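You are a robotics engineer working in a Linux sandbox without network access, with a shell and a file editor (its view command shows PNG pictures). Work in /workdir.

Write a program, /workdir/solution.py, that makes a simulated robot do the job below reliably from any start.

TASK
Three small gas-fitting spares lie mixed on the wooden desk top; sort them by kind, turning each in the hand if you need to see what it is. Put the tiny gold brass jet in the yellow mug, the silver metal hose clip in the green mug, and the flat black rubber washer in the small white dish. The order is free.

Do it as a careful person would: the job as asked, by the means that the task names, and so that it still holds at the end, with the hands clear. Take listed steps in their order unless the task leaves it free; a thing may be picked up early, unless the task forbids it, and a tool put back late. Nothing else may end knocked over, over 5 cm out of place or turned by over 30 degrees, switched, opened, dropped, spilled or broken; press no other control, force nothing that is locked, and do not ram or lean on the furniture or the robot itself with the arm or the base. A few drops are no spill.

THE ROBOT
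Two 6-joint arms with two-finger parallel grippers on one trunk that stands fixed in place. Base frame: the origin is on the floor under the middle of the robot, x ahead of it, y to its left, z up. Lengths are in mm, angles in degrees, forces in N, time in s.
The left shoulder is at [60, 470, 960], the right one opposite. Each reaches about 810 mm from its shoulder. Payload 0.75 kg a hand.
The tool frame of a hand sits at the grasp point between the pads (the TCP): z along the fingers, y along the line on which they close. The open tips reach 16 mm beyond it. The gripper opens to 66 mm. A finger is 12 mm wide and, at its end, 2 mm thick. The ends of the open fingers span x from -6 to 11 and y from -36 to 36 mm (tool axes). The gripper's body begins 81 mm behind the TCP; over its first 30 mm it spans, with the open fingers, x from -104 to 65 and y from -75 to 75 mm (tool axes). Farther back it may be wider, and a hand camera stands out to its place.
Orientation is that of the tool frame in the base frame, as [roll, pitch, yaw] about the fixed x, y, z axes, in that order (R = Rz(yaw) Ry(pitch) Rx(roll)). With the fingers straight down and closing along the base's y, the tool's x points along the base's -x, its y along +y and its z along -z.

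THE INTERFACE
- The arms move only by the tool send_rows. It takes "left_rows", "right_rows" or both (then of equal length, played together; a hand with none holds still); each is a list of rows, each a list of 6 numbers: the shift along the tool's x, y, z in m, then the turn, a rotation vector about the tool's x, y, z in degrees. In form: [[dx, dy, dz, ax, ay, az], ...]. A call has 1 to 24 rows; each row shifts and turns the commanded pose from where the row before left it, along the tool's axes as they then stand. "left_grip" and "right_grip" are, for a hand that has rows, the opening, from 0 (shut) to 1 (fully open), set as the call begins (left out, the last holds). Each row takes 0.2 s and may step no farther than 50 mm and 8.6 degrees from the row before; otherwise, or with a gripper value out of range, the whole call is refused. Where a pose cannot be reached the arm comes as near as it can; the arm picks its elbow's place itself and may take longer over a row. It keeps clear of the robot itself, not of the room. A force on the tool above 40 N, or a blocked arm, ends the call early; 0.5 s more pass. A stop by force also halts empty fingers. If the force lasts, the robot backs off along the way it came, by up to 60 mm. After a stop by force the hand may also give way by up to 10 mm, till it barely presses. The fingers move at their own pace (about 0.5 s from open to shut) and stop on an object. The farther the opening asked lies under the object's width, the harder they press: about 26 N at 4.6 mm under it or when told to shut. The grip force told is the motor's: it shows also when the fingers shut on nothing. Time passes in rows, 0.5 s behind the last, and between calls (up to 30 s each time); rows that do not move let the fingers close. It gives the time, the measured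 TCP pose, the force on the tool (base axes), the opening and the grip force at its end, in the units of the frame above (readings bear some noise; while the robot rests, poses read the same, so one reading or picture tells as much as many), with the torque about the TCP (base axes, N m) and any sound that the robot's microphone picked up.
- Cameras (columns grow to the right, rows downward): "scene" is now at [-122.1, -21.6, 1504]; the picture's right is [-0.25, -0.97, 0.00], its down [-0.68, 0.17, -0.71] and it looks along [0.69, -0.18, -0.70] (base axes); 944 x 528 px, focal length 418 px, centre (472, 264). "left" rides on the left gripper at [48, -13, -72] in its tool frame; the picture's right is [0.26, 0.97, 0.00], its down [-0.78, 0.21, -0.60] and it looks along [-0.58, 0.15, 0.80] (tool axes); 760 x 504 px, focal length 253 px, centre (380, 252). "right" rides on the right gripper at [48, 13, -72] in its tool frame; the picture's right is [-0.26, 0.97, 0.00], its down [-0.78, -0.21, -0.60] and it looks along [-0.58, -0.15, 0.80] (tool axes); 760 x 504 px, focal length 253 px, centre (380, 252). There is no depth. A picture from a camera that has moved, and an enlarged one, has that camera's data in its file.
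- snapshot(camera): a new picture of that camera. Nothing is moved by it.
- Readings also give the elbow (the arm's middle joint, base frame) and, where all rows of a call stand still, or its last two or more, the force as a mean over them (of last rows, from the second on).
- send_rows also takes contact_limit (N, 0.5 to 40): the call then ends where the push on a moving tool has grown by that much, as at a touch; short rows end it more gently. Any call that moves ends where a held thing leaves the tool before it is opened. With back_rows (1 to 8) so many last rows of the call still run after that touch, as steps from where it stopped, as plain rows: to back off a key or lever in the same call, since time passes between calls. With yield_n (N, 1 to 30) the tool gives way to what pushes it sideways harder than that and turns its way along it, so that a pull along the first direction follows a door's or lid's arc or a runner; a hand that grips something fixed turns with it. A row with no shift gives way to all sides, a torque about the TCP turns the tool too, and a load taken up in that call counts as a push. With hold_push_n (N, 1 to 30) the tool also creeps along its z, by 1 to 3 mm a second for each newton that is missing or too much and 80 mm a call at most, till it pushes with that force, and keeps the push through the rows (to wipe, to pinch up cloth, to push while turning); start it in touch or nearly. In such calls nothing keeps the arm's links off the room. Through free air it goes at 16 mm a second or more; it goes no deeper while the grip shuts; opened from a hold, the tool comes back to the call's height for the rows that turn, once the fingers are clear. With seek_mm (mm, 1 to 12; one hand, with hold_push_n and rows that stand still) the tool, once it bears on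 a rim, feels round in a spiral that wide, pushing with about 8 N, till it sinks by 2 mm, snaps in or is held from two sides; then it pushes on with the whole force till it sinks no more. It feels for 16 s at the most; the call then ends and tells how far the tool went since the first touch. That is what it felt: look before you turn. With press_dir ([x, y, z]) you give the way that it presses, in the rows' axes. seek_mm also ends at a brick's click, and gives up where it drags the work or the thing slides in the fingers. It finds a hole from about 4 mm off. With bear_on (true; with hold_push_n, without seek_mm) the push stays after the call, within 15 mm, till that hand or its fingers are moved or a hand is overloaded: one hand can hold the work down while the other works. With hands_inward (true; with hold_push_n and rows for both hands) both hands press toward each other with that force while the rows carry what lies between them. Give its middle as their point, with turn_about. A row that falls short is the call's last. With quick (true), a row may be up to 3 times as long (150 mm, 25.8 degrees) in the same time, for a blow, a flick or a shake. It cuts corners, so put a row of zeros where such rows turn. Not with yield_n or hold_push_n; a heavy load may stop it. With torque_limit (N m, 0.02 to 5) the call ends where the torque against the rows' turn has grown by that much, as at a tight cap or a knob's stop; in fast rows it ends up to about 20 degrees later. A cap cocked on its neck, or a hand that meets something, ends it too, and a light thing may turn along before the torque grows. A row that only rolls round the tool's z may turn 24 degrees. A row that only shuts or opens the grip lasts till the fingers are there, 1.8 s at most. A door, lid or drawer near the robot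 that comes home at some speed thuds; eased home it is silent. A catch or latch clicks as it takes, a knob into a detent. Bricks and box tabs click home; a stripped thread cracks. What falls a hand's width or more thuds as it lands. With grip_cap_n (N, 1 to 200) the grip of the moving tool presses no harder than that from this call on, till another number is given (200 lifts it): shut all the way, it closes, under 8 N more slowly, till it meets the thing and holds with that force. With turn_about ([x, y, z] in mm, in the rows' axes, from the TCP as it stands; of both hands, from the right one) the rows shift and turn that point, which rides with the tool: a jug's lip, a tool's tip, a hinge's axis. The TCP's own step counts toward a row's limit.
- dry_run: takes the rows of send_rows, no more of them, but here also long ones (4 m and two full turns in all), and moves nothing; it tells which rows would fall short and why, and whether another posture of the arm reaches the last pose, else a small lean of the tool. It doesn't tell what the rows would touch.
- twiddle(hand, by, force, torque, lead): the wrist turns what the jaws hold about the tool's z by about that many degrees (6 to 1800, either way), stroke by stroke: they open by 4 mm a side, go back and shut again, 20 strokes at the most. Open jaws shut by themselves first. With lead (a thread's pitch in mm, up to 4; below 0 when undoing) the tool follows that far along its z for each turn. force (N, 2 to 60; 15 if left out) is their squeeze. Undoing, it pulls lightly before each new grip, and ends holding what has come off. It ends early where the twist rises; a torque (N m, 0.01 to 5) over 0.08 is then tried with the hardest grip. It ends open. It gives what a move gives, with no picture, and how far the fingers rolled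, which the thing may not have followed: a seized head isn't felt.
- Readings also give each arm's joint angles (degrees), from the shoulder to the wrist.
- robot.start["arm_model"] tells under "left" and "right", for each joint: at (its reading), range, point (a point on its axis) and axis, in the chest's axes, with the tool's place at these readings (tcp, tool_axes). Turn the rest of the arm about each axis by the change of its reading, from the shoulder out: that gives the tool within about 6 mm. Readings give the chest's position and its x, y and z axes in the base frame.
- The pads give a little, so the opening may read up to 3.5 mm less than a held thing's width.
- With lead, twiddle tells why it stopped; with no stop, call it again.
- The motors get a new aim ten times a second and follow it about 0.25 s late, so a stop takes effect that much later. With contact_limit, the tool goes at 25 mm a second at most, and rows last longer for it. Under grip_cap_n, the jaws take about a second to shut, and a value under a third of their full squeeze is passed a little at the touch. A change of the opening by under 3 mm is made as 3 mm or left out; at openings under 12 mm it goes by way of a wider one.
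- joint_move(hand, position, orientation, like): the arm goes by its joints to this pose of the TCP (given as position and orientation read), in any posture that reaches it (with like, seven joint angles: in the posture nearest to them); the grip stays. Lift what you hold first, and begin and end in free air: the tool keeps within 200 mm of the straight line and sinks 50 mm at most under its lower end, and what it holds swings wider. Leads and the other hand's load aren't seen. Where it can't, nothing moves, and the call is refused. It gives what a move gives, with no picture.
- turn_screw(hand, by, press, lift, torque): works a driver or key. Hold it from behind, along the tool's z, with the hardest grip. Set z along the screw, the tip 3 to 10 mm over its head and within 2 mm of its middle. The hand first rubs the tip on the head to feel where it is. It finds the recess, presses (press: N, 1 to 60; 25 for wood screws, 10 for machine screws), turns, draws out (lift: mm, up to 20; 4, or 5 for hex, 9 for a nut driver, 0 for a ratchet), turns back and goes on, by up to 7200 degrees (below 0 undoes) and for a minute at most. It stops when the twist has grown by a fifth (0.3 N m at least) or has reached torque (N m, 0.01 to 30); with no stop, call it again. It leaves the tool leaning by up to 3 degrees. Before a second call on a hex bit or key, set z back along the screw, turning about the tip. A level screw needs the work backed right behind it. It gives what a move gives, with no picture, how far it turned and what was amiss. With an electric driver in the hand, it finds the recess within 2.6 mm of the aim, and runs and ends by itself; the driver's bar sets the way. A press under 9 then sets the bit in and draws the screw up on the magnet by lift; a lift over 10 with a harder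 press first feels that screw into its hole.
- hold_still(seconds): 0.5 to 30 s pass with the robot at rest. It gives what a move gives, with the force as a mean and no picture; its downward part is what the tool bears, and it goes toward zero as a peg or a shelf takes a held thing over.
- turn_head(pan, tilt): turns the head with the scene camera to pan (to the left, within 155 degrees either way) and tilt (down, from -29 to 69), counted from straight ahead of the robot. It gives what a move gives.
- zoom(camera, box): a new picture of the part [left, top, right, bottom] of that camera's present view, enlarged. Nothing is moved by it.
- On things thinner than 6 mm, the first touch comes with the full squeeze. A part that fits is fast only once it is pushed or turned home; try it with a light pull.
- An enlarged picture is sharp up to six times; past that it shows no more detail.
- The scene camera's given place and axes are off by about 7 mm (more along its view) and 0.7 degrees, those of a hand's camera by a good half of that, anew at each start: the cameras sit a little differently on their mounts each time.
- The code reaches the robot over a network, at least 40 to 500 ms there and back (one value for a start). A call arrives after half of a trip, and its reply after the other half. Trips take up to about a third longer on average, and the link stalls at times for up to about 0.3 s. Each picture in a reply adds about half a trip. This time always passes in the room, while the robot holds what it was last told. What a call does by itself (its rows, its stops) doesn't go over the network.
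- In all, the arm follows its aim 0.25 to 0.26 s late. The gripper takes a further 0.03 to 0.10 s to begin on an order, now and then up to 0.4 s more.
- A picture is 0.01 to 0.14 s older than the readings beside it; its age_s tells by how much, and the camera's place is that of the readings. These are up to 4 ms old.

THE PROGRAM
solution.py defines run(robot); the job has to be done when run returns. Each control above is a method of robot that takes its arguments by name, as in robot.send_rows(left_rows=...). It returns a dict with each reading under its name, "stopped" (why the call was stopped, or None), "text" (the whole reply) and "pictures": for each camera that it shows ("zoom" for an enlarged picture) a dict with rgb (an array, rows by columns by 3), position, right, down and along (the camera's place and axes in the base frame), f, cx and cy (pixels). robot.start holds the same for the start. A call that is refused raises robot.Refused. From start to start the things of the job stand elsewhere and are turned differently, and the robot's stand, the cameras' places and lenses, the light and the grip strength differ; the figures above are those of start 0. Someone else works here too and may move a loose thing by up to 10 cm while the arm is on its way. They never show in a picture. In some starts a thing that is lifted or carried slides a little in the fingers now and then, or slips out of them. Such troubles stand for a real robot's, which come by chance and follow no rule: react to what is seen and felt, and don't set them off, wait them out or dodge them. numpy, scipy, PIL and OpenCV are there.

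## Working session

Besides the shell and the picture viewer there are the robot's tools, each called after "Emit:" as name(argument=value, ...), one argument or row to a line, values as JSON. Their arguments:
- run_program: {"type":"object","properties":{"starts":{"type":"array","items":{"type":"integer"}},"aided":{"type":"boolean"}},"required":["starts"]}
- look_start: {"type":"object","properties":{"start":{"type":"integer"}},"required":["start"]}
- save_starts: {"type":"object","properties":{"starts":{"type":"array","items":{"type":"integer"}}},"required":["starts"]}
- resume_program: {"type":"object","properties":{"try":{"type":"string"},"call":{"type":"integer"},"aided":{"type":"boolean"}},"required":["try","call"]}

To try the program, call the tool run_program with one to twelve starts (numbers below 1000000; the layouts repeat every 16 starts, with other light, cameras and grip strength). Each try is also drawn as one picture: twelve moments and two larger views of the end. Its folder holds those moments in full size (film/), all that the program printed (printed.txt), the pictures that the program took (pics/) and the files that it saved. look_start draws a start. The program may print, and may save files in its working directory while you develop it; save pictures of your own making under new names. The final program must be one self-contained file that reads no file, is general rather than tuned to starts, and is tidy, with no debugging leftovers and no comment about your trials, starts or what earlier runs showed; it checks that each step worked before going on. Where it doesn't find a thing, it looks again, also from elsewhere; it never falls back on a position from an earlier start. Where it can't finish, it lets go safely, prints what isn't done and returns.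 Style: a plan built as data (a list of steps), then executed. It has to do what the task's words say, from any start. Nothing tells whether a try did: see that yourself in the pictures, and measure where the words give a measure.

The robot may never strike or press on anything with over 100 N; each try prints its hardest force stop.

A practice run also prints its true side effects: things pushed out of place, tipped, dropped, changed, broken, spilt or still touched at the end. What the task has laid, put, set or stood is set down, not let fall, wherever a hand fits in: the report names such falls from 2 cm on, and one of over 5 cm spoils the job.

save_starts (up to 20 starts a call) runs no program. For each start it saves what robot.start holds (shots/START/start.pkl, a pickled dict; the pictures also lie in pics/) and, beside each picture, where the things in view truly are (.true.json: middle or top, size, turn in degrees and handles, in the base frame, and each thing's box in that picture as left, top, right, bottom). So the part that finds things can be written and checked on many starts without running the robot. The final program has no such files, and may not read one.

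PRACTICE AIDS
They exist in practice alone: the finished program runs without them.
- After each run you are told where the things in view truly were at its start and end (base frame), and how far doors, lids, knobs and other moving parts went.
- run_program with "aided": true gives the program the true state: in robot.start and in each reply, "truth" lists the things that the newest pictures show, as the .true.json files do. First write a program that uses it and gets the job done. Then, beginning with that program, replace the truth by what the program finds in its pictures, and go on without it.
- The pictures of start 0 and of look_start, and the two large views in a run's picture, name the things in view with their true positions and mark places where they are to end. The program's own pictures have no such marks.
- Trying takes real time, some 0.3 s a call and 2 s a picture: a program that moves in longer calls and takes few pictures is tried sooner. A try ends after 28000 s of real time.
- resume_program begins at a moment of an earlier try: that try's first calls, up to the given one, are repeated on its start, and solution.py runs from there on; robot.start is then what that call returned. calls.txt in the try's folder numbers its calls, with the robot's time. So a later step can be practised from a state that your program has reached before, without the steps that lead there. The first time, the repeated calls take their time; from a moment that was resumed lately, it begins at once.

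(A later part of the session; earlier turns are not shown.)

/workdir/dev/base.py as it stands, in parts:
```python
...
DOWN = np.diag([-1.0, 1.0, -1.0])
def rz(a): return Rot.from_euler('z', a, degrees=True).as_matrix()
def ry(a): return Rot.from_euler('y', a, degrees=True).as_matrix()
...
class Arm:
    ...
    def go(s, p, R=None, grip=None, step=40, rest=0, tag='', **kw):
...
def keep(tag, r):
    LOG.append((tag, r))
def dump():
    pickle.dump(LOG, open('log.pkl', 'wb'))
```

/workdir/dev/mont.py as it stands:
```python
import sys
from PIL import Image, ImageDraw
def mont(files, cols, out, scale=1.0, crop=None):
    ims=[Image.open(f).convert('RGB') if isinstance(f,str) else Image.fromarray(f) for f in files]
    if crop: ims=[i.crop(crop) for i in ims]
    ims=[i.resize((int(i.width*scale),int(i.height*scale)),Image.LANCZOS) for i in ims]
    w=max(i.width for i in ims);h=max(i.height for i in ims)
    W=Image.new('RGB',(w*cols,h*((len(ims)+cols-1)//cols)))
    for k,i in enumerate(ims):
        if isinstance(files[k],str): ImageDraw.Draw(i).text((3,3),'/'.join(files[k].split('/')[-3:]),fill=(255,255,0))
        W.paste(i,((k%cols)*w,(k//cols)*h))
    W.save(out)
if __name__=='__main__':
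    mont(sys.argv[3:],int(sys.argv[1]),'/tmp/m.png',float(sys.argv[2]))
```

View /tmp/m.png

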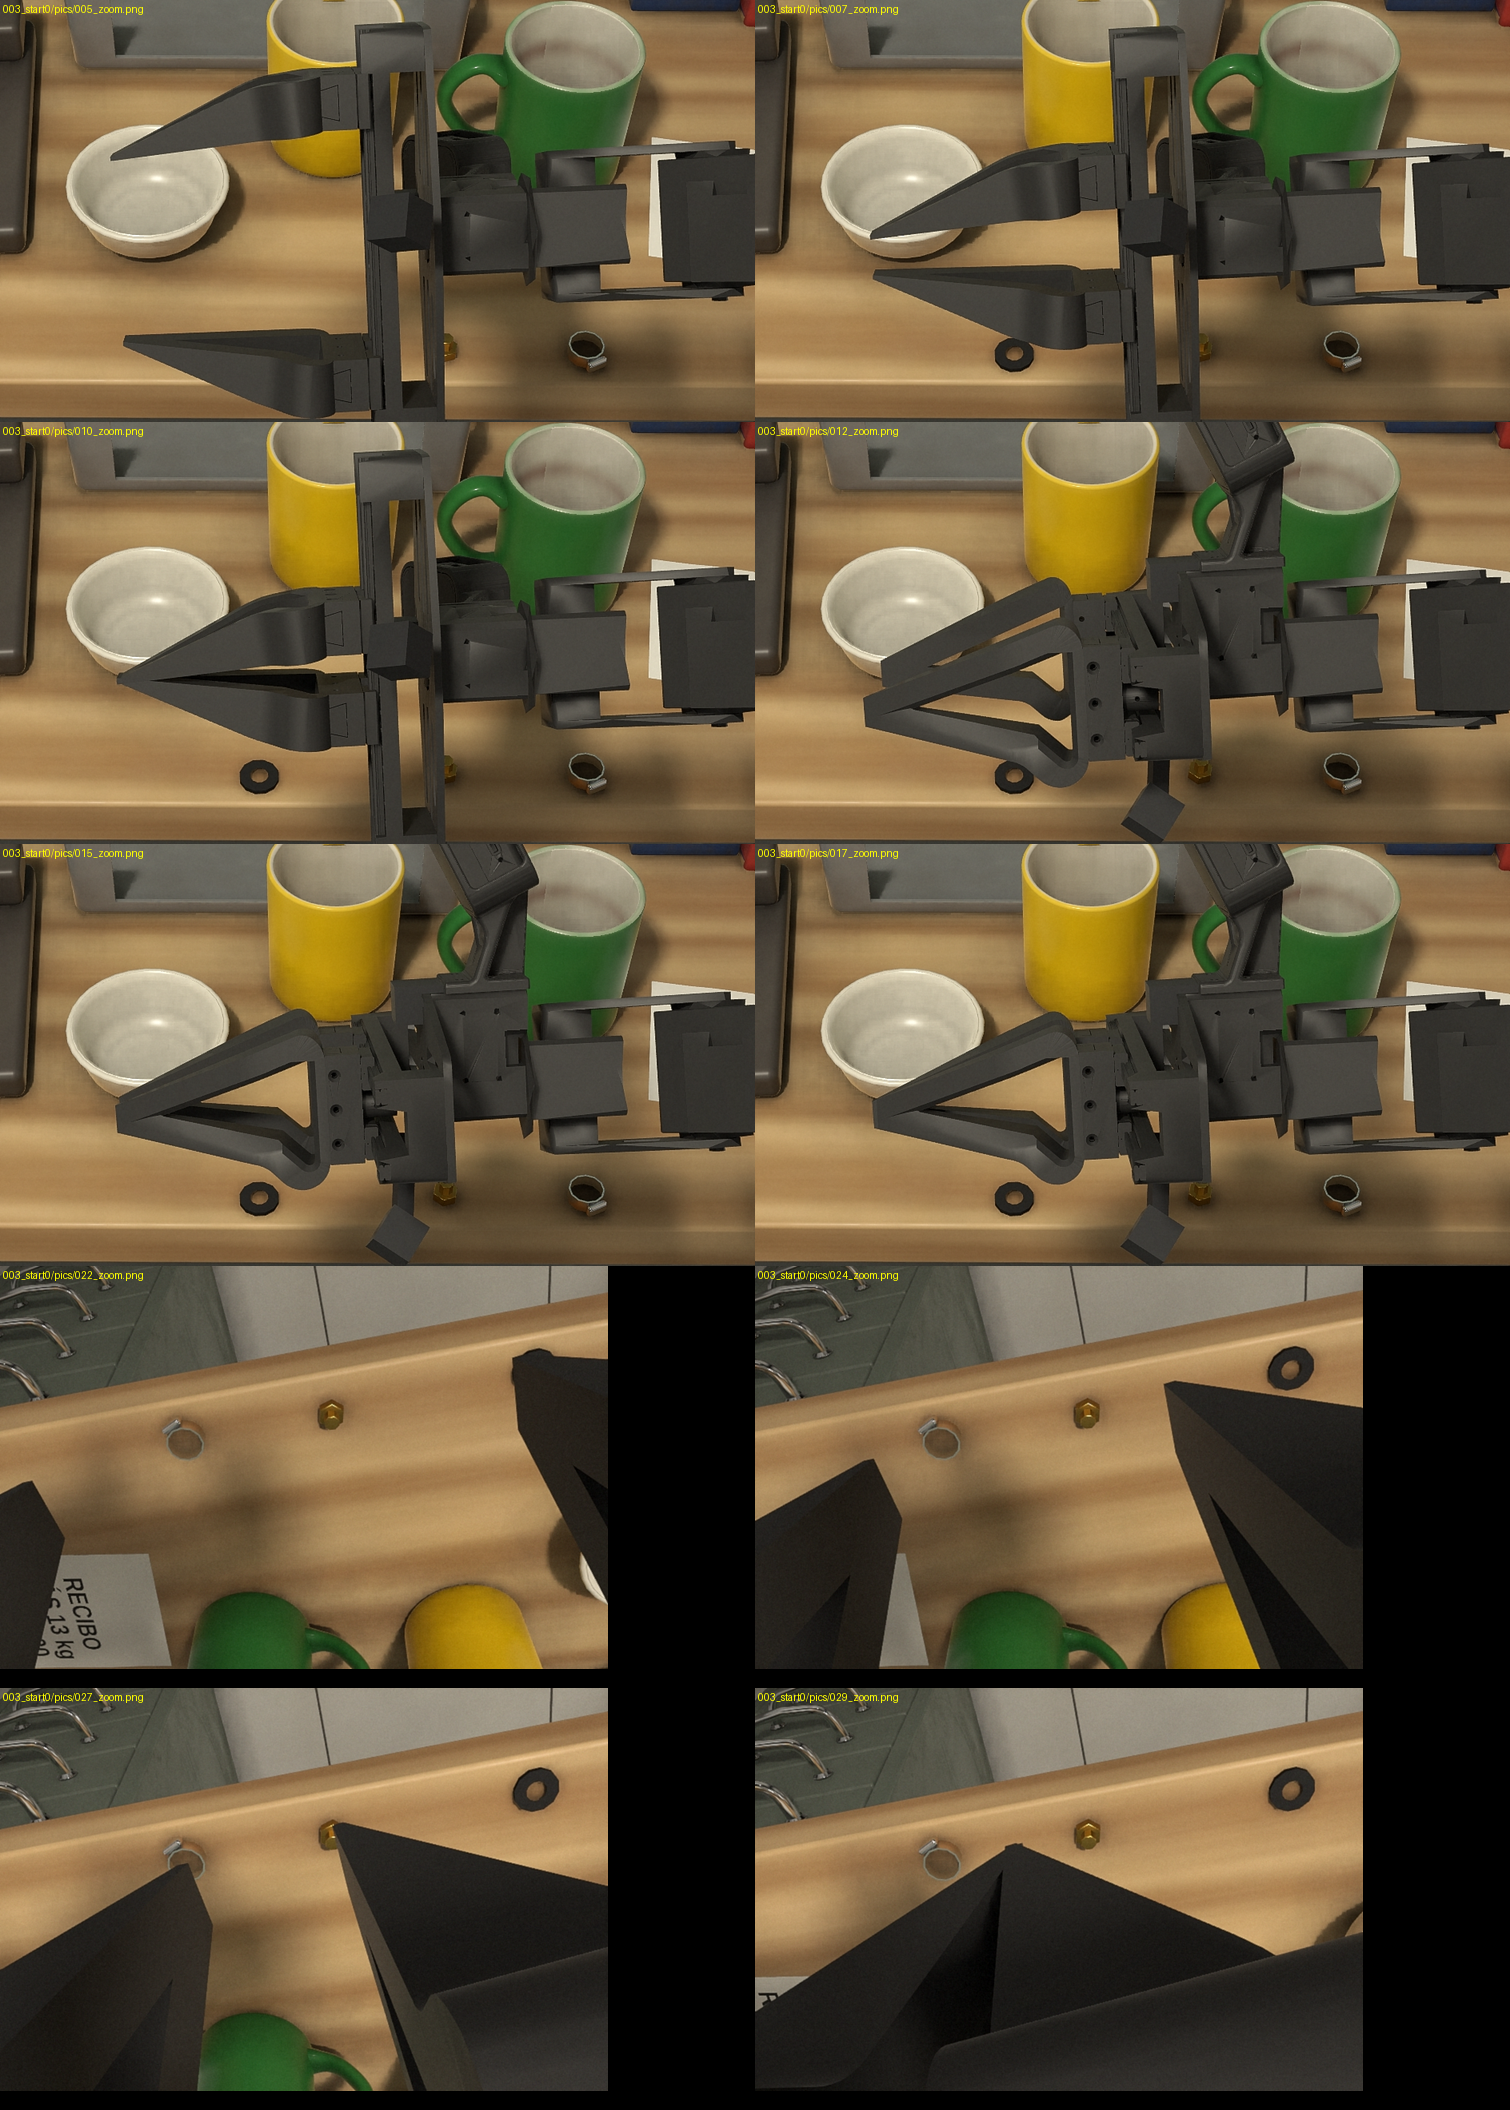

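```bash
cd /workdir; cat > dev/fing.py <<'EOF'
import pickle,numpy as np,cv2
np.set_printoptions(precision=2,suppress=True,linewidth=150)
L=dict(pickle.load(open('runs/003_start0/log.pkl','rb')))
for g in (1,0.6,0.3,0):
    r,p,R=L[f'tips{g}']; c=r['pictures']['zoom']
    Rc=np.array([c['right'],c['down'],c['along']]).T
    print(g,'cam in tool',R.T@(c['position']-p),c['f'],c['cx'],c['cy']); 
    if g==1: print(np.round(R.T@Rc,4).tolist())
    im=cv2.GaussianBlur(c['rgb'],(0,0),.8).astype(int)
    m=((im.max(2)<85)&(im[...,0]-im[...,2]<28)&(im[...,1]-im[...,0]<8)).astype(np.uint8)
    m=cv2.morphologyEx(m,cv2.MORPH_OPEN,np.ones((3,3)))
    cs,_=cv2.findContours(m,cv2.RETR_EXTERNAL,cv2.CHAIN_APPROX_NONE)
    for k in cs:
        if cv2.contourArea(k)>8000 and k[:,0,1].max()>400: print('  ',cv2.approxPolyDP(k,1.5,True)[:,0].tolist())
L2=dict(pickle.load(open('runs/002_start0/log.pkl','rb')))
c=L2['scene']['pictures']['scene']
def ortho(c,z=800,x0=330,x1=1000,y0=-700,y1=400):
    X,Y=np.meshgrid(np.arange(x1,x0,-1.),np.arange(y1,y0,-1.),indexing='ij')
    Rc=np.array([c['right'],c['down'],c['along']]).T
    q=(np.dstack([X,Y,X*0+z])-c['position'])@Rc
    o=cv2.remap(c['rgb'],(q[...,0]/q[...,2]*c['f']+c['cx']).astype('f'),(q[...,1]/q[...,2]*c['f']+c['cy']).astype('f'),cv2.INTER_CUBIC)
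    for x in range(400,1000,100): cv2.line(o,(0,x1-x),(2000,x1-x),(0,255,255),1); cv2.putText(o,str(x),(0,x1-x),0,.5,(255,255,255))
    for y in range(-600,400,100): cv2.line(o,(y1-y,0),(y1-y,2000),(0,255,255),1); cv2.putText(o,str(y),(y1-y,660),0,.5,(255,255,255))
    return o
cv2.imwrite('/tmp/m.png',ortho(c)[...,::-1])
EOF
python3 dev/fing.py
```

```text
1 cam in tool [ 48.83  12.11 -73.3 ] 874.5 380.0 386.6
[[-0.255, -0.7749, -0.5782], [0.967, -0.206, -0.1505], [-0.0025, -0.5974, 0.8019]]
   [[39, 270], [27, 272], [0, 286], [0, 503], [43, 503], [46, 488], [54, 487], [54, 485], [48, 485], [47, 482], [49, 480], [56, 480], [56, 478], [49, 476], [56, 473], [56, 469], [52, 466], [57, 442], [61, 446], [65, 443], [80, 443], [78, 439], [75, 441], [62, 441], [58, 436], [60, 429], [65, 425], [66, 418], [69, 418], [71, 426], [74, 426], [73, 418], [65, 415], [64, 410], [68, 405], [66, 401], [80, 340]]
   [[662, 106], [642, 116], [640, 136], [645, 152], [649, 204], [701, 304], [723, 354], [728, 358], [759, 417], [759, 117], [694, 114], [687, 108], [676, 104]]
0.6 cam in tool [ 48.97  12.24 -73.1 ] 874.5 380.0 386.6
   [[148, 243], [140, 243], [130, 247], [0, 319], [0, 503], [154, 503], [177, 359], [182, 314]]
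   [[513, 148], [529, 238], [633, 503], [759, 503], [759, 178], [532, 145], [522, 145]]
0.3 cam in tool [ 48.97  12.24 -73.  ] 874.5 380.0 386.6
   [[234, 220], [220, 222], [73, 311], [0, 352], [0, 503], [246, 503], [249, 464], [256, 439], [253, 435], [253, 418], [264, 294]]
   [[418, 172], [418, 178], [429, 205], [431, 216], [436, 221], [438, 229], [436, 241], [439, 256], [497, 452], [507, 499], [510, 503], [759, 503], [759, 248], [431, 169]]
0 cam in tool [ 49.09  12.13 -73.22] 874.5 380.0 386.6
   [[0, 404], [0, 503], [759, 503], [759, 307], [742, 311], [733, 310], [692, 325], [660, 334], [648, 335], [640, 329], [599, 309], [335, 199], [333, 196], [315, 198], [310, 205], [31, 385], [26, 381], [5, 381], [6, 384], [13, 384], [15, 389], [10, 393], [10, 398]]
```

View /tmp/m.png

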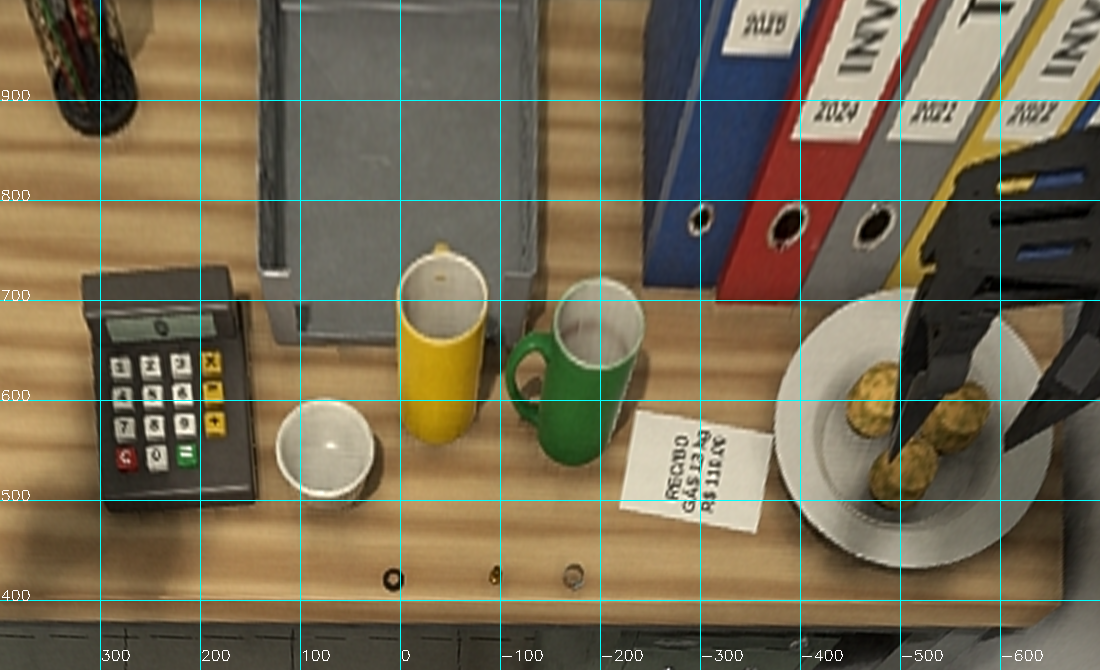

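```bash
cd /workdir; cat > dev/fing2.py <<'EOF'
import pickle,numpy as np
from scipy.optimize import least_squares
np.set_printoptions(precision=2,suppress=True,linewidth=150)
Rc=np.array([[-0.255, -0.7749, -0.5782], [0.967, -0.206, -0.1505], [-0.0025, -0.5974, 0.8019]]); t=np.array([49,12.15,-73.15])
def tri(obs):
    def res(x):
        o=[]
        for s,g,u in obs:
            q=(np.array([x[0],x[1]+s*(g/2+x[3]),x[2]])-t)@Rc
            o+=list(q[:2]/q[2]*874.5+[380,386.6]-u)
        return np.r_[o,x[3]*.01]
    o=least_squares(res,[0,0,16,0]); print(o.x,o.fun)
tri([(-1,65.9,(39,270)),(-1,40,(148,243)),(-1,20,(234,220)),(1,65.9,(641,118)),(1,40,(513,148)),(1,20,(418,172))])
tri([(-1,65.9,(80,340)),(-1,40,(182,314)),(-1,20,(264,294)),(1,65.9,(648,204)),(1,40,(528,235))])
tri([(-1,65.9,(39,270)),(-1,40,(148,243)),(-1,20,(234,220))])
tri([(1,65.9,(641,118)),(1,40,(513,148)),(1,20,(418,172))])
for i in range(16):
    s=pickle.load(open(f'shots/{i}/start.pkl','rb'))
    from scipy.spatial.transform import Rotation as Rot
    o=[]
    for h in ('left','right'):
        c=s['pictures'][h]; R=Rot.from_euler('xyz',s[h+'_orientation'],degrees=True).as_matrix()
        o+=[R.T@(c['position']-s[h+'_position']),R.T@c['along']]
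    print(i,*o)
EOF
python3 dev/fing2.py; python3 -c "
import sys; sys.path.insert(0,'dev')
from mont import mont
mont([f'shots/{i}/pics/000_{h}.png' for i in (1,2,3,5,8,11) for h in ('left','right')],4,'/tmp/m.png',.5)"
```

```text
[12.61 -3.31 12.88  0.17] [ 0.35 -1.9  -0.81 -1.78 -0.48 -0.29  0.61  0.    0.3   1.98 -0.02  1.73  0.  ]
[ 2.87 -3.32 12.92  0.11] [-0.37 -1.56  0.21  0.42  0.18  1.23  0.37  1.28 -0.41 -1.44  0.  ]
[12.71 -3.26 12.28  0.  ] [ 0.04 -0.46 -0.46 -0.47  0.41  0.9   0.  ]
[12.55 -3.13 13.35  0.01] [-0.23 -1.12  0.06  0.74  0.17  0.41  0.  ]
0 [ 48.55 -12.43 -72.18] [-0.58  0.15  0.8 ] [ 48.79  11.97 -73.05] [-0.58 -0.15  0.8 ]
1 [ 48.25 -13.16 -71.97] [-0.58  0.16  0.8 ] [ 47.59  13.52 -73.22] [-0.58 -0.15  0.8 ]
2 [ 47.88 -12.45 -71.78] [-0.58  0.15  0.8 ] [ 49.54  13.29 -73.41] [-0.58 -0.15  0.8 ]
3 [ 48.06 -12.4  -72.31] [-0.58  0.15  0.8 ] [ 49.21  12.39 -73.19] [-0.58 -0.15  0.8 ]
4 [ 48.15 -13.23 -71.89] [-0.58  0.15  0.8 ] [ 47.39  13.27 -73.17] [-0.58 -0.15  0.8 ]
5 [ 48.28 -12.43 -71.7 ] [-0.58  0.15  0.8 ] [ 49.66  12.93 -73.37] [-0.58 -0.15  0.8 ]
6 [ 48.15 -12.51 -71.91] [-0.58  0.15  0.8 ] [ 47.41  12.77 -72.98] [-0.58 -0.15  0.8 ]
7 [ 47.88 -12.65 -72.09] [-0.58  0.15  0.8 ] [ 49.43  12.82 -73.07] [-0.58 -0.15  0.8 ]
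8 [ 48.   -12.53 -71.82] [-0.58  0.15  0.8 ] [ 49.61  13.12 -73.43] [-0.58 -0.15  0.8 ]
9 [ 48.3  -12.65 -72.  ] [-0.58  0.15  0.8 ] [ 48.96  12.32 -72.88] [-0.58 -0.15  0.8 ]
10 [ 48.35 -12.83 -72.29] [-0.58  0.15  0.8 ] [ 47.16  13.84 -73.18] [-0.58 -0.15  0.8 ]
11 [ 48.3  -13.05 -72.01] [-0.58  0.15  0.8 ] [ 47.83  13.93 -72.97] [-0.58 -0.15  0.8 ]
12 [ 48.38 -12.55 -71.88] [-0.58  0.15  0.8 ] [ 49.06  11.65 -73.35] [-0.58 -0.15  0.8 ]
13 [ 48.28 -12.75 -71.99] [-0.58  0.15  0.8 ] [ 48.21  13.86 -72.89] [-0.58 -0.15  0.8 ]
14 [ 47.95 -12.83 -72.09] [-0.58  0.15  0.8 ] [ 48.61  13.76 -72.99] [-0.58 -0.16  0.8 ]
15 [ 47.77 -12.83 -71.11] [-0.58  0.15  0.8 ] [ 46.91  13.51 -73.45] [-0.58 -0.15  0.8 ]
```

View /tmp/m.png

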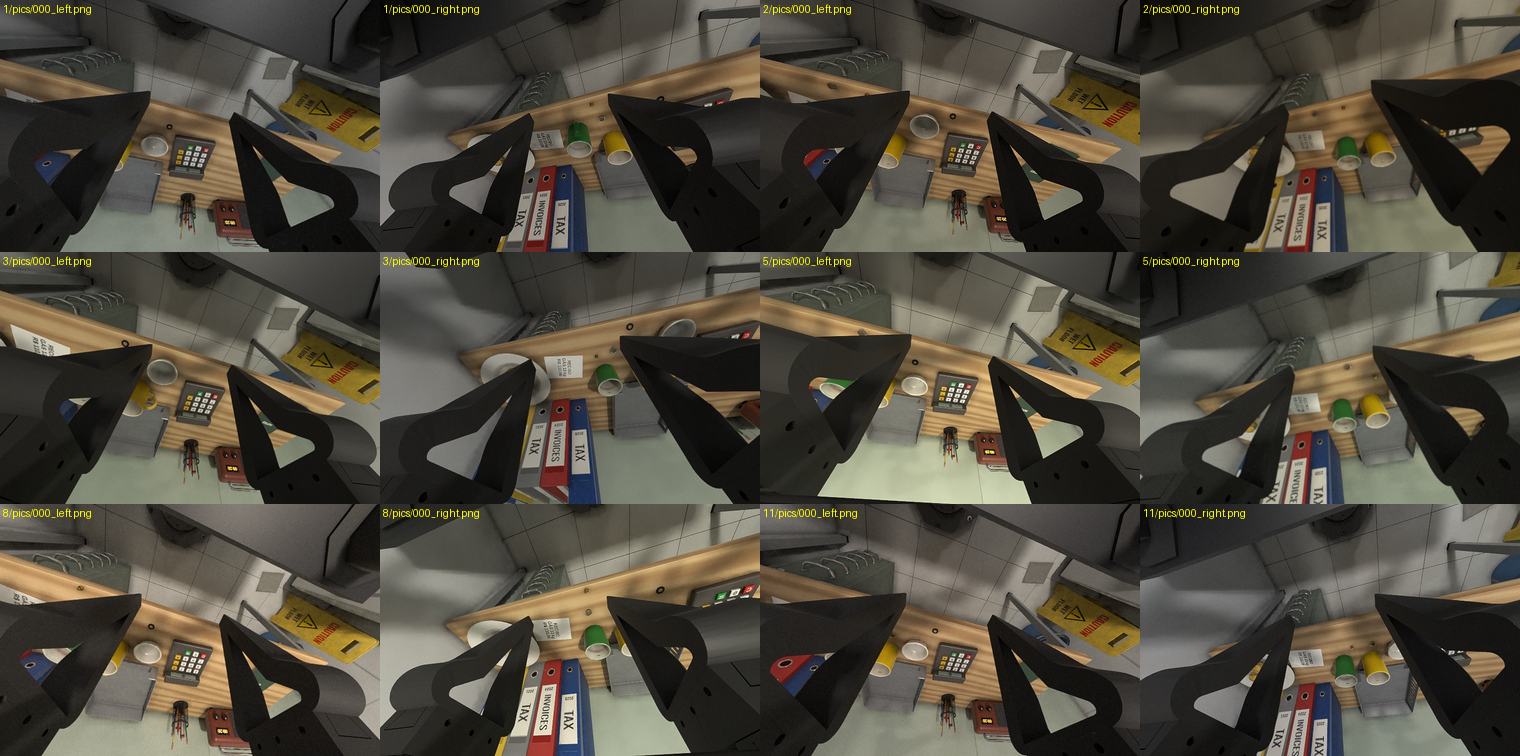

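```bash
cd /workdir && cat > dev/e3.py <<'EOF'
TIP = np.array([7.7, -3.3, 12.9])
SH = np.array([60, -470, 960.])
def orient(p, tilt):
    az = np.degrees(np.arctan2(p[1] - SH[1], p[0] - SH[0]))
    return rz(az) @ ry(-tilt) @ DOWN
def ray(c, u):
    return c['along'] + c['right'] * (u[0] - c['cx']) / c['f'] + c['down'] * (u[1] - c['cy']) / c['f']
def proj(c, P):
    d = np.asarray(P) - c['position']
    return np.array([d @ c['right'], d @ c['down']]) / (d @ c['along']) * c['f'] + [c['cx'], c['cy']]
def findjet(robot, P, tag):
    c = robot.snapshot(camera='right')['pictures']['right']
    u = proj(c, P)
    r = robot.zoom(camera='right', box=[int(u[0] - 90), int(u[1] - 60), int(u[0] + 90), int(u[1] + 60)]); keep(tag, r)
    c = r['pictures']['zoom']
    im = cv2.GaussianBlur(c['rgb'].astype('f'), (0, 0), 2) + 8
    y = np.log(im[..., 1] / im[..., 2]); y = cv2.GaussianBlur(y - np.median(y), (0, 0), 6)
    m = y > .6 * y.max()
    v, u = np.nonzero(m); d = ray(c, (u.mean(), v.mean()))
    return c['position'] + d * (809 - c['position'][2]) / d[2]
def run(robot):
    L, R = Arm(robot, 'left'), Arm(robot, 'right')
    L.go([250, 330, 1100], DOWN)
    P = np.array([421, -99, 806.])
    Rt = orient(P, 0)
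    R.go([421, -99, 1000], Rt, grip=.55)
    for h in (70, 40, 20):
        R.go(np.r_[P[:2], 800 + h] - Rt @ TIP - [0, 0, 5], Rt, rest=2)
        P = findjet(robot, P, f'h{h}'); print('jet', P, 'tip', R.p + R.R @ TIP)
    R.go(np.r_[P[:2], 770] - Rt @ TIP, Rt, step=5, contact_limit=4, tag='touch')
    R.cp[2] = R.p[2]
    P = findjet(robot, P, 'touch'); print('jet', P, 'tip', R.p + R.R @ TIP)
    R.go(R.cp, grip=0, rest=3)
    keep('held', robot.zoom(camera='right', box=[300, 150, 460, 256]))
    R.go(R.cp + [0, 0, 170], rest=1)
    keep('held', robot.zoom(camera='right', box=[300, 150, 460, 256]))
    M = np.array([589, -40, 895.])
    Rt = orient(M, 35)
    R.go(M + [-20, -15, 70] - Rt @ TIP, Rt, rest=2)
    keep('mug', robot.snapshot(camera='right'))
    R.go(M + [0, 0, 25] - Rt @ TIP, Rt, rest=2)
    keep('mug', robot.snapshot(camera='right'))
    R.go(M + [0, 0, -10] - Rt @ TIP, Rt, rest=2, step=10, contact_limit=4)
    keep('mug', robot.snapshot(camera='right'))
    keep('mug', robot.zoom(camera='scene', box=[380, 170, 540, 260]))
    r = R.go(R.cp, grip=.3, rest=3); print(r['text'])
    R.go(M + [-20, -15, 100] - Rt @ TIP, Rt, rest=2)
    keep('mug', robot.snapshot(camera='right'))
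    dump()
EOF
cat dev/base.py dev/e3.py > solution.py
```

```text
(no output)
```

Emit:
run_program(
  starts=[0],
  aided=true,
)

```text
start 0: the program ran to its end; ended at 36 s after 28 calls; force stops 0; side effects: none; picture: runs/004_start0/film.png
truly, at the start (base frame, mm): brass jet middle [421.0, -99.0, 806.0], turned 18.0 degrees; mug middle [608.0, -40.0, 847.0], turned 0.0 degrees; hose clip middle [421.0, -176.0, 804.0], turned 116.0 degrees; mug middle [568.0, -158.0, 847.0], turned 91.0 degrees; gas washer middle [418.0, 3.0, 801.0], turned 108.0 degrees; small dish middle [518.0, 68.0, 818.0], turned 84.0 degrees; calculator equals key middle [518.0, 201.0, 825.0], slid to -0.0 (shut 0.0, open 3.0); calculator zero key middle [516.0, 230.0, 825.0], slid to -0.0 (shut 0.0, open 3.0); calculator plus key middle [549.0, 175.0, 825.0], slid to -0.0 (shut 0.0, open 3.0); calculator clear key middle [514.0, 259.0, 825.0], slid to -0.0 (shut 0.0, open 3.0); calculator nine key middle [547.0, 204.0, 825.0], slid to -0.0 (shut 0.0, open 3.0); gas receipt middle [530.0, -300.0, 800.0], its own corners [[469.0, -360.0, 800.0], [567.0, -378.0, 800.0], [591.0, -240.0, 800.0], [493.0, -222.0, 800.0]], 100% lying open; calculator eight key middle [545.0, 232.0, 825.0], slid to -0.0 (shut 0.0, open 3.0); calculator minus key middle [578.0, 177.0, 825.0], slid to -0.0 (shut 0.0, open 3.0); calculator seven key middle [543.0, 261.0, 825.0], slid to -0.0 (shut 0.0, open 3.0); calculator six key middle [576.0, 206.0, 825.0], slid to -0.0 (shut 0.0, open 3.0)
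truly, at the end (base frame, mm): brass jet middle [461.0, -66.0, 807.0], turned 10.0 degrees; mug middle [608.0, -40.0, 847.0], turned 0.0 degrees; hose clip middle [421.0, -176.0, 804.0], turned 116.0 degrees; mug middle [568.0, -158.0, 847.0], turned 91.0 degrees; gas washer middle [418.0, 3.0, 801.0], turned 108.0 degrees; small dish middle [518.0, 68.0, 818.0], turned 84.0 degrees; calculator plus key middle [549.0, 175.0, 825.0], slid to -0.0 (shut 0.0, open 3.0); calculator minus key middle [578.0, 177.0, 825.0], slid to -0.0 (shut 0.0, open 3.0); calculator times key middle [606.0, 179.0, 825.0], slid to -0.0 (shut 0.0, open 3.0); calculator nine key middle [547.0, 204.0, 825.0], slid to -0.0 (shut 0.0, open 3.0); calculator six key middle [576.0, 206.0, 825.0], slid to -0.0 (shut 0.0, open 3.0); calculator equals key middle [518.0, 201.0, 825.0], slid to -0.0 (shut 0.0, open 3.0); calculator three key middle [604.0, 208.0, 825.0], slid to -0.0 (shut 0.0, open 3.0); desk calculator middle [580.0, 220.0, 825.0], turned -86.0 degrees; letter tray middle [820.0, 0.0, 832.0], turned -90.0 degrees; calculator eight key middle [545.0, 232.0, 825.0], slid to -0.0 (shut 0.0, open 3.0)
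truly, parts that move: calculator equals key slides from 0 (shut) to 3 (open) mm: -0 at the start, -0 to -0 on the way, -0 at the end; calculator zero key slides from 0 (shut) to 3 (open) mm: -0 at the start, -0 to -0 on the way, -0 at the end; calculator plus key slides from 0 (shut) to 3 (open) mm: -0 at the start, -0 to -0 on the way, -0 at the end; calculator clear key slides from 0 (shut) to 3 (open) mm: -0 at the start, -0 to -0 on the way, -0 at the end; calculator nine key slides from 0 (shut) to 3 (open) mm: -0 at the start, -0 to -0 on the way, -0 at the end; calculator eight key slides from 0 (shut) to 3 (open) mm: -0 at the start, -0 to -0 on the way, -0 at the end; calculator minus key slides from 0 (shut) to 3 (open) mm: -0 at the start, -0 to -0 on the way, -0 at the end; calculator seven key slides from 0 (shut) to 3 (open) mm: -0 at the start, -0 to -0 on the way, -0 at the end
] F [5.0, 4.8, 5.5] gap 36.0 0.1 None []
jet [ 418.1 -130.7  809. ] tip [ 414.8 -104.6  841.2]
 right t 12.4 cmd [ 421.1 -122.8  827.9] off [-2.3  3.8 -1.4] rot [-0.1  0.3  0. ] F [9.8, 9.5, 1.5] gap 36.0 0.0 None []
jet [ 411.3 -143.2  809. ] tip [ 415.7 -126.9  813.6]
touch right t 15.8 cmd [ 414.3 -135.4  782.9] off [ 4.9 11.7 34.9] rot [0.2 0.1 0.2] F [-4.7, -4.0, -2.0] gap 36.0 0.1 stopped in row 5 (right hand): the force on the tool changed by as much as was asked; the commanded pose now lies on the row's line, as far along as the tool got []
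jet [ 412.4 -146.9  809. ] tip [ 416.2 -131.5  804.9]
 right t 19.1 cmd [ 414.3 -135.4  817.8] off [ 4.7 11.4  0.4] rot [0.1 0.2 0.1] F [-5.4, -4.5, -1.9] gap 0.0 20.4 None []
 right t 21.9 cmd [ 414.3 -135.4  987.8] off [  5.8  12.1 -16.7] rot [-1.2  1.6  0.2] F [-2.8, -1.5, -9.4] gap 0.0 20.5 None []
 right t 25.0 cmd [566.1 -53.1 980. ] off [4.1 9.9 1.5] rot [-0.1  0.5 -0. ] F [-22.5, -17.3, -3.4] gap 0.0 21.0 None []
 right t 27.5 cmd [586.1 -38.1 935. ] off [ 5.3 11.4  4.4] rot [ 0.2  0.3 -0.1] F [-29.8, -23.7, -5.9] gap 0.0 20.1 None []
 right t 29.8 cmd [586.1 -38.1 900. ] off [ 4.7 10.7 36.6] rot [-0.1  0.5 -0. ] F [-20.7, -17.3, -7.6] gap 0.0 20.2 stopped in row 2 (right hand): the force on the tool changed by as much as was asked; the commanded pose now lies on the row's line, as far along as the tool got []
 right t 33.2 cmd [586.1 -38.1 900. ] off [ 5.2 10.8 44.4] rot [ 0.1  0.3 -0.1] F [-25.4, -20.2, -6.9] gap 20.0 0.1 None []
time_s: 33.2
left_position: [247.8, 330.1, 1099.2]
left_orientation: [-179.5, -0.7, -179.7]
left_ft_force: [-0.6, -0.4, -0.5]
left_mean force: [-0.52, -0.59, -0.12]
left_moment: [0.04, -0.02, 0.07]
left_finger_gap: 65.9
left_grasp_force: 0.2
left_joint angles: [36.0, -23.0, 0.0, 105.4, 0.8, 97.9, 36.3]
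left_elbow: [10.0, 507.0, 1259.0]
right_position: [591.3, -27.3, 944.4]
right_orientation: [179.7, 34.8, -141.2]
right_ft_force: [-25.4, -20.2, -6.9]
right_mean force: [-25.84, -21.63, -6.34]
right_moment: [0.31, -0.26, 0.0]
right_finger_gap: 20.0
right_grasp_force: 0.1
right_joint angles: [39.9, 54.3, 0.0, 31.6, -0.3, 59.4, 1.0]
right_elbow: [274.0, -292.1, 1087.0]
right joints allow a turn about the tool's z of: [170.0, -170.0]
chest position: [-0.1, -0.1, 960.2]
chest axes: [[1.0, 0.0, 0.0], [0.0, 1.0, 0.0], [0.0, 0.0, 1.0]]
head pan, tilt: [-14.3, 44.5]
 right t 34.8 cmd [ 566.1  -53.1 1010. ] off [11.5 13.9 -2. ] rot [-1.2  1.9 -0.2] F [0.5, 0.7, -7.5] gap 20.0 0.0 None []
```

```bash
cd /workdir; head -8 runs/004_start0/printed.txt | cut -c1-200; P=runs/004_start0/pics; python3 dev/mont.py 3 0.5 $(ls $P/*zoom.png) $(ls $P/*right.png | tail -4)
```

```text
 left t 2.0 cmd [ 250.  330. 1100.] off [ 0.1 -2.8  0.9] rot [-0.3  0.3  0. ] F [9.9, -7.8, 7.6] gap 65.9 0.1 None []
 right t 4.2 cmd [ 421.  -99. 1000.] off [-1.8  1.1  3.5] rot [-0.1  0.2 -0.1] F [-20.1, -20.5, -9.7] gap 36.0 0.0 None []
 right t 6.3 cmd [424.  -91.2 877.9] off [0.9 1.2 8.5] rot [ 0.6 -0.4  0.1] F [5.4, 3.7, 6.3] gap 36.0 0.1 None []
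jet [ 413.5 -107.7  809. ] tip [422.  -97.7 873.4]
 right t 9.4 cmd [416.5 -99.9 847.9] off [1.2 3.  6.3] rot [ 0.5 -0.3  0.1] F [5.0, 4.8, 5.5] gap 36.0 0.1 None []
jet [ 418.1 -130.7  809. ] tip [ 414.8 -104.6  841.2]
 right t 12.4 cmd [ 421.1 -122.8  827.9] off [-2.3  3.8 -1.4] rot [-0.1  0.3  0. ] F [9.8, 9.5, 1.5] gap 36.0 0.0 None []
jet [ 411.3 -143.2  809. ] tip [ 415.7 -126.9  813.6]
```

View /tmp/m.png

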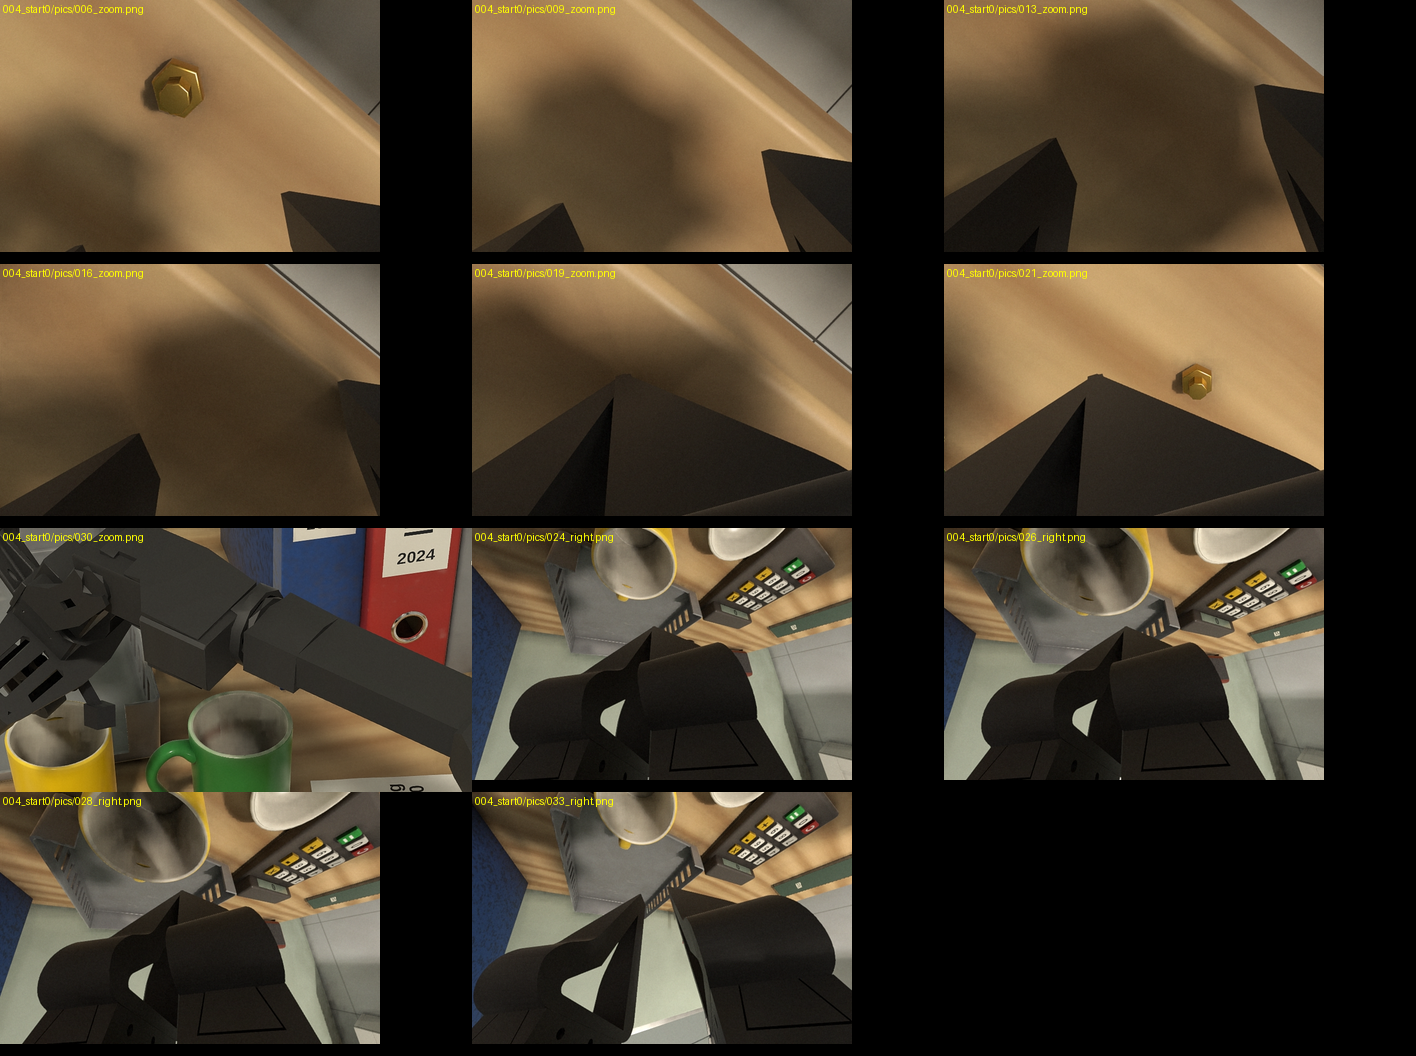

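```bash
cd /workdir && python3 - <<'EOF'
s=open('dev/e3.py').read()
s=s[:s.index('def run')]+'''
def run(robot):
    L, R = Arm(robot, 'left'), Arm(robot, 'right')
    L.go([250, 330, 1100], DOWN)
    P = np.array([421, -99, 806.])
    Rt = orient(P, 0)
    R.go([421, -99, 1000], Rt, grip=.55)
    R.go([421, -99, 850], Rt, rest=3)
    R.go([421, -99, 950], Rt, rest=3)
    r = robot.snapshot(camera='right')
    P = np.array([t['centre'] for t in r['truth'] if t['name'] == 'brass jet'][0]); print(P)
    print(robot.dry_run(right_rows=[[0,0,.01,0,0,0],[-.4,0,0,0,0,0]])['text'])
    for h in (70, 40, 20):
        R.go(np.r_[P[:2], 800 + h] - Rt @ TIP - [0, 0, 5], Rt, rest=2)
        P = findjet(robot, P, f'h{h}'); print('jet', P, 'tip', R.p + R.R @ TIP)
    off = R.p - R.cp
    R.go(np.r_[P[:2] - off[:2], 789] - Rt @ TIP, Rt, step=5, rest=1, tag='touch')
    P = findjet(robot, P, 'touch'); print('jet', P, 'tip', R.p + R.R @ TIP)
    R.go(R.cp, grip=0, rest=3)
    keep('held', robot.zoom(camera='right', box=[300, 150, 460, 256]))
    R.go(R.cp + [0, 0, 170], rest=1)
    keep('held', robot.zoom(camera='right', box=[300, 150, 460, 256]))
    M = np.array([589, -40, 895.]) - [3, 8, 0]
    Rt = orient(M, 35)
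    R.go(M + [-20, -15, 70] - Rt @ TIP, Rt, rest=2)
    R.go(M + [0, 0, 25] - Rt @ TIP, Rt, rest=2)
    keep('mug', robot.snapshot(camera='right'))
    R.go(M + [0, 0, -10] - Rt @ TIP, Rt, rest=2, step=10)
    keep('mug', robot.snapshot(camera='right'))
    r = R.go(R.cp, grip=.3, rest=3); print(r['text'][-300:])
    R.go(M + [-20, -15, 100] - Rt @ TIP, Rt, rest=2)
    keep('mug', robot.snapshot(camera='right'))
    R.go(M + [-20, -15, 100] - Rt @ TIP, orient(M, 30), grip=1, rest=2)
    keep('mug', robot.snapshot(camera='right'))
    dump()
'''
open('dev/e4.py','w').write(s)
EOF
cat dev/base.py dev/e4.py > solution.py
```

```text
(no output)
```

Emit:
run_program(
  starts=[0],
  aided=true,
)

```text
start 0: the program ran to its end; ended at 43 s after 32 calls; force stops 0; side effects: none; picture: runs/005_start0/film.png
truly, at the start (base frame, mm): brass jet middle [421.0, -99.0, 806.0], turned 18.0 degrees; mug middle [608.0, -40.0, 847.0], turned 0.0 degrees; hose clip middle [421.0, -176.0, 804.0], turned 116.0 degrees; mug middle [568.0, -158.0, 847.0], turned 91.0 degrees; gas washer middle [418.0, 3.0, 801.0], turned 108.0 degrees; small dish middle [518.0, 68.0, 818.0], turned 84.0 degrees; calculator equals key middle [518.0, 201.0, 825.0], slid to -0.0 (shut 0.0, open 3.0); calculator zero key middle [516.0, 230.0, 825.0], slid to -0.0 (shut 0.0, open 3.0); calculator plus key middle [549.0, 175.0, 825.0], slid to -0.0 (shut 0.0, open 3.0); calculator clear key middle [514.0, 259.0, 825.0], slid to -0.0 (shut 0.0, open 3.0); calculator nine key middle [547.0, 204.0, 825.0], slid to -0.0 (shut 0.0, open 3.0); gas receipt middle [530.0, -300.0, 800.0], its own corners [[469.0, -360.0, 800.0], [567.0, -378.0, 800.0], [591.0, -240.0, 800.0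], [493.0, -222.0, 800.0]], 100% lying open; calculator eight key middle [545.0, 232.0, 825.0], slid to -0.0 (shut 0.0, open 3.0); calculator minus key middle [578.0, 177.0, 825.0], slid to -0.0 (shut 0.0, open 3.0); calculator seven key middle [543.0, 261.0, 825.0], slid to -0.0 (shut 0.0, open 3.0); calculator six key middle [576.0, 206.0, 825.0], slid to -0.0 (shut 0.0, open 3.0)
truly, at the end (base frame, mm): brass jet middle [614.0, -28.0, 812.0], turned 86.0 degrees; mug middle [608.0, -40.0, 847.0], turned 0.0 degrees; hose clip middle [421.0, -176.0, 804.0], turned 116.0 degrees; mug middle [568.0, -158.0, 847.0], turned 91.0 degrees; gas washer middle [418.0, 3.0, 801.0], turned 108.0 degrees; small dish middle [518.0, 68.0, 818.0], turned 84.0 degrees; calculator plus key middle [549.0, 175.0, 825.0], slid to -0.0 (shut 0.0, open 3.0); calculator minus key middle [578.0, 177.0, 825.0], slid to -0.0 (shut 0.0, open 3.0); calculator times key middle [606.0, 179.0, 825.0], slid to -0.0 (shut 0.0, open 3.0); calculator nine key middle [547.0, 204.0, 825.0], slid to -0.0 (shut 0.0, open 3.0); calculator equals key middle [518.0, 201.0, 825.0], slid to -0.0 (shut 0.0, open 3.0); calculator six key middle [576.0, 206.0, 825.0], slid to -0.0 (shut 0.0, open 3.0); calculator three key middle [604.0, 208.0, 825.0], slid to -0.0 (shut 0.0, open 3.0); gas receipt middle [530.0, -300.0, 800.0], its own corners [[469.0, -360.0, 800.0], [567.0, -378.0, 800.0], [591.0, -240.0, 800.0], [493.0, -222.0, 800.0]], 100% lying open; letter tray middle [820.0, 0.0, 832.0], turned -90.0 degrees; desk calculator middle [580.0, 220.0, 825.0], turned -86.0 degrees
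truly, parts that move: calculator equals key slides from 0 (shut) to 3 (open) mm: -0 at the start, -0 to -0 on the way, -0 at the end; calculator zero key slides from 0 (shut) to 3 (open) mm: -0 at the start, -0 to -0 on the way, -0 at the end; calculator plus key slides from 0 (shut) to 3 (open) mm: -0 at the start, -0 to -0 on the way, -0 at the end; calculator clear key slides from 0 (shut) to 3 (open) mm: -0 at the start, -0 to -0 on the way, -0 at the end; calculator nine key slides from 0 (shut) to 3 (open) mm: -0 at the start, -0 to -0 on the way, -0 at the end; calculator eight key slides from 0 (shut) to 3 (open) mm: -0 at the start, -0 to -0 on the way, -0 at the end; calculator minus key slides from 0 (shut) to 3 (open) mm: -0 at the start, -0 to -0 on the way, -0 at the end; calculator seven key slides from 0 (shut) to 3 (open) mm: -0 at the start, -0 to -0 on the way, -0 at the end
4.2 cmd [ 421.  -99. 1000.] off [-1.8  1.1  3.5] rot [-0.1  0.2 -0.1] F [-20.1, -20.5, -9.7] gap 36.0 0.0 None []
 right t 6.5 cmd [421. -99. 850.] off [0.4 1.4 7.5] rot [ 0.5 -0.3  0. ] F [4.0, 4.3, 5.0] gap 36.0 0.0 None []
 right t 8.6 cmd [421. -99. 950.] off [ -2.   -1.1 -20.5] rot [-1.5  1.6  0.1] F [-2.5, -0.6, -9.2] gap 36.0 0.1 None []
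[421. -99. 806.]
right hand would fall short: row 2 (row 2: the arm is stretched; short by 339.0 mm and 0.0 degrees; no clear posture reaches the last pose from here)
 right t 11.5 cmd [424.  -91.2 877.9] off [2.9 0.1 7.7] rot [ 0.6 -0.4  0.1] F [4.6, 3.2, 6.6] gap 36.0 0.0 None []
jet [ 413.7 -107.1  809. ] tip [424.  -98.8 872.6]
 right t 14.3 cmd [416.7 -99.3 847.9] off [3.2 0.9 4.2] rot [ 0.4 -0.3  0.1] F [4.7, 4.9, 5.2] gap 36.0 0.0 None []
jet [ 415.9 -109.3  809. ] tip [ 417.  -106.1  839.1]
 right t 17.2 cmd [ 418.9 -101.5  827.9] off [2.2 3.3 5.7] rot [ 0.6 -0.4  0.1] F [3.6, 4.6, 6.2] gap 36.0 0.0 None []
jet [ 417.  -110.3  809. ] tip [ 418.2 -105.9  820.6]
touch right t 21.1 cmd [ 417.8 -105.8  801.9] off [ 3.3  5.4 15.8] rot [ 0.8 -0.6  0.4] F [5.9, 7.6, 19.7] gap 35.8 0.0 None []
jet [ 416.9 -111.6  809. ] tip [ 418.3 -108.1  804.7]
 right t 24.5 cmd [ 417.8 -105.8  801.9] off [-3.  12.3 15.2] rot [ 1.6 -0.3  0.7] F [-1.8, 5.7, 15.9] gap 10.9 25.8 None []
 right t 27.3 cmd [ 417.8 -105.8  971.9] off [  0.    1.4 -18.4] rot [-1.4  1.7  0.1] F [-1.9, -3.0, -9.6] gap 10.9 26.2 None []
 right t 30.6 cmd [563.1 -61.1 980. ] off [-3.4  0.   3. ] rot [-0.1  0.3  0.2] F [-14.9, -11.9, -1.3] gap 10.9 25.8 None []
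 right t 32.3 cmd [583.1 -46.1 935. ] off [-2.1 -1.3  1.3] rot [-0.2  0.5 -0. ] F [-24.2, -18.6, -2.8] gap 10.9 26.2 None []
 right t 35.3 cmd [583.1 -46.1 900. ] off [1.1 1.4 7. ] rot [ 0.4 -0.2 -0. ] F [4.8, 5.2, 7.0] gap 10.9 26.1 None []
 right t 37.9 cmd [583.1 -46.1 900. ] off [1.1 0.9 5.4] rot [ 0.3 -0.1 -0. ] F [2.0, 2.8, 4.7] gap 19.8 0.0 None []
ht_joint angles: [39.0, 48.2, 0.0, 50.9, 0.0, 45.7, 0.4]
right_elbow: [264.1, -303.9, 1115.9]
right joints allow a turn about the tool's z of: [170.0, -170.0]
chest position: [-0.1, -0.1, 960.2]
chest axes: [[1.0, 0.0, 0.0], [0.0, 1.0, 0.0], [0.0, 0.0, 1.0]]
head pan, tilt: [-14.3, 44.5]
heard: thud
 right t 39.9 cmd [ 563.1  -61.1 1010. ] off [  1.4  -0.8 -29.9] rot [-1.5  2.1 -0.1] F [-2.1, -3.7, -9.5] gap 19.8 0.0 None []
 right t 42.1 cmd [ 563.1  -61.1 1010. ] off [ 0.8 -0.9  0.5] rot [ 0.2  0.2 -0.2] F [-27.3, -23.3, -11.1] gap 65.6 0.1 None []
```

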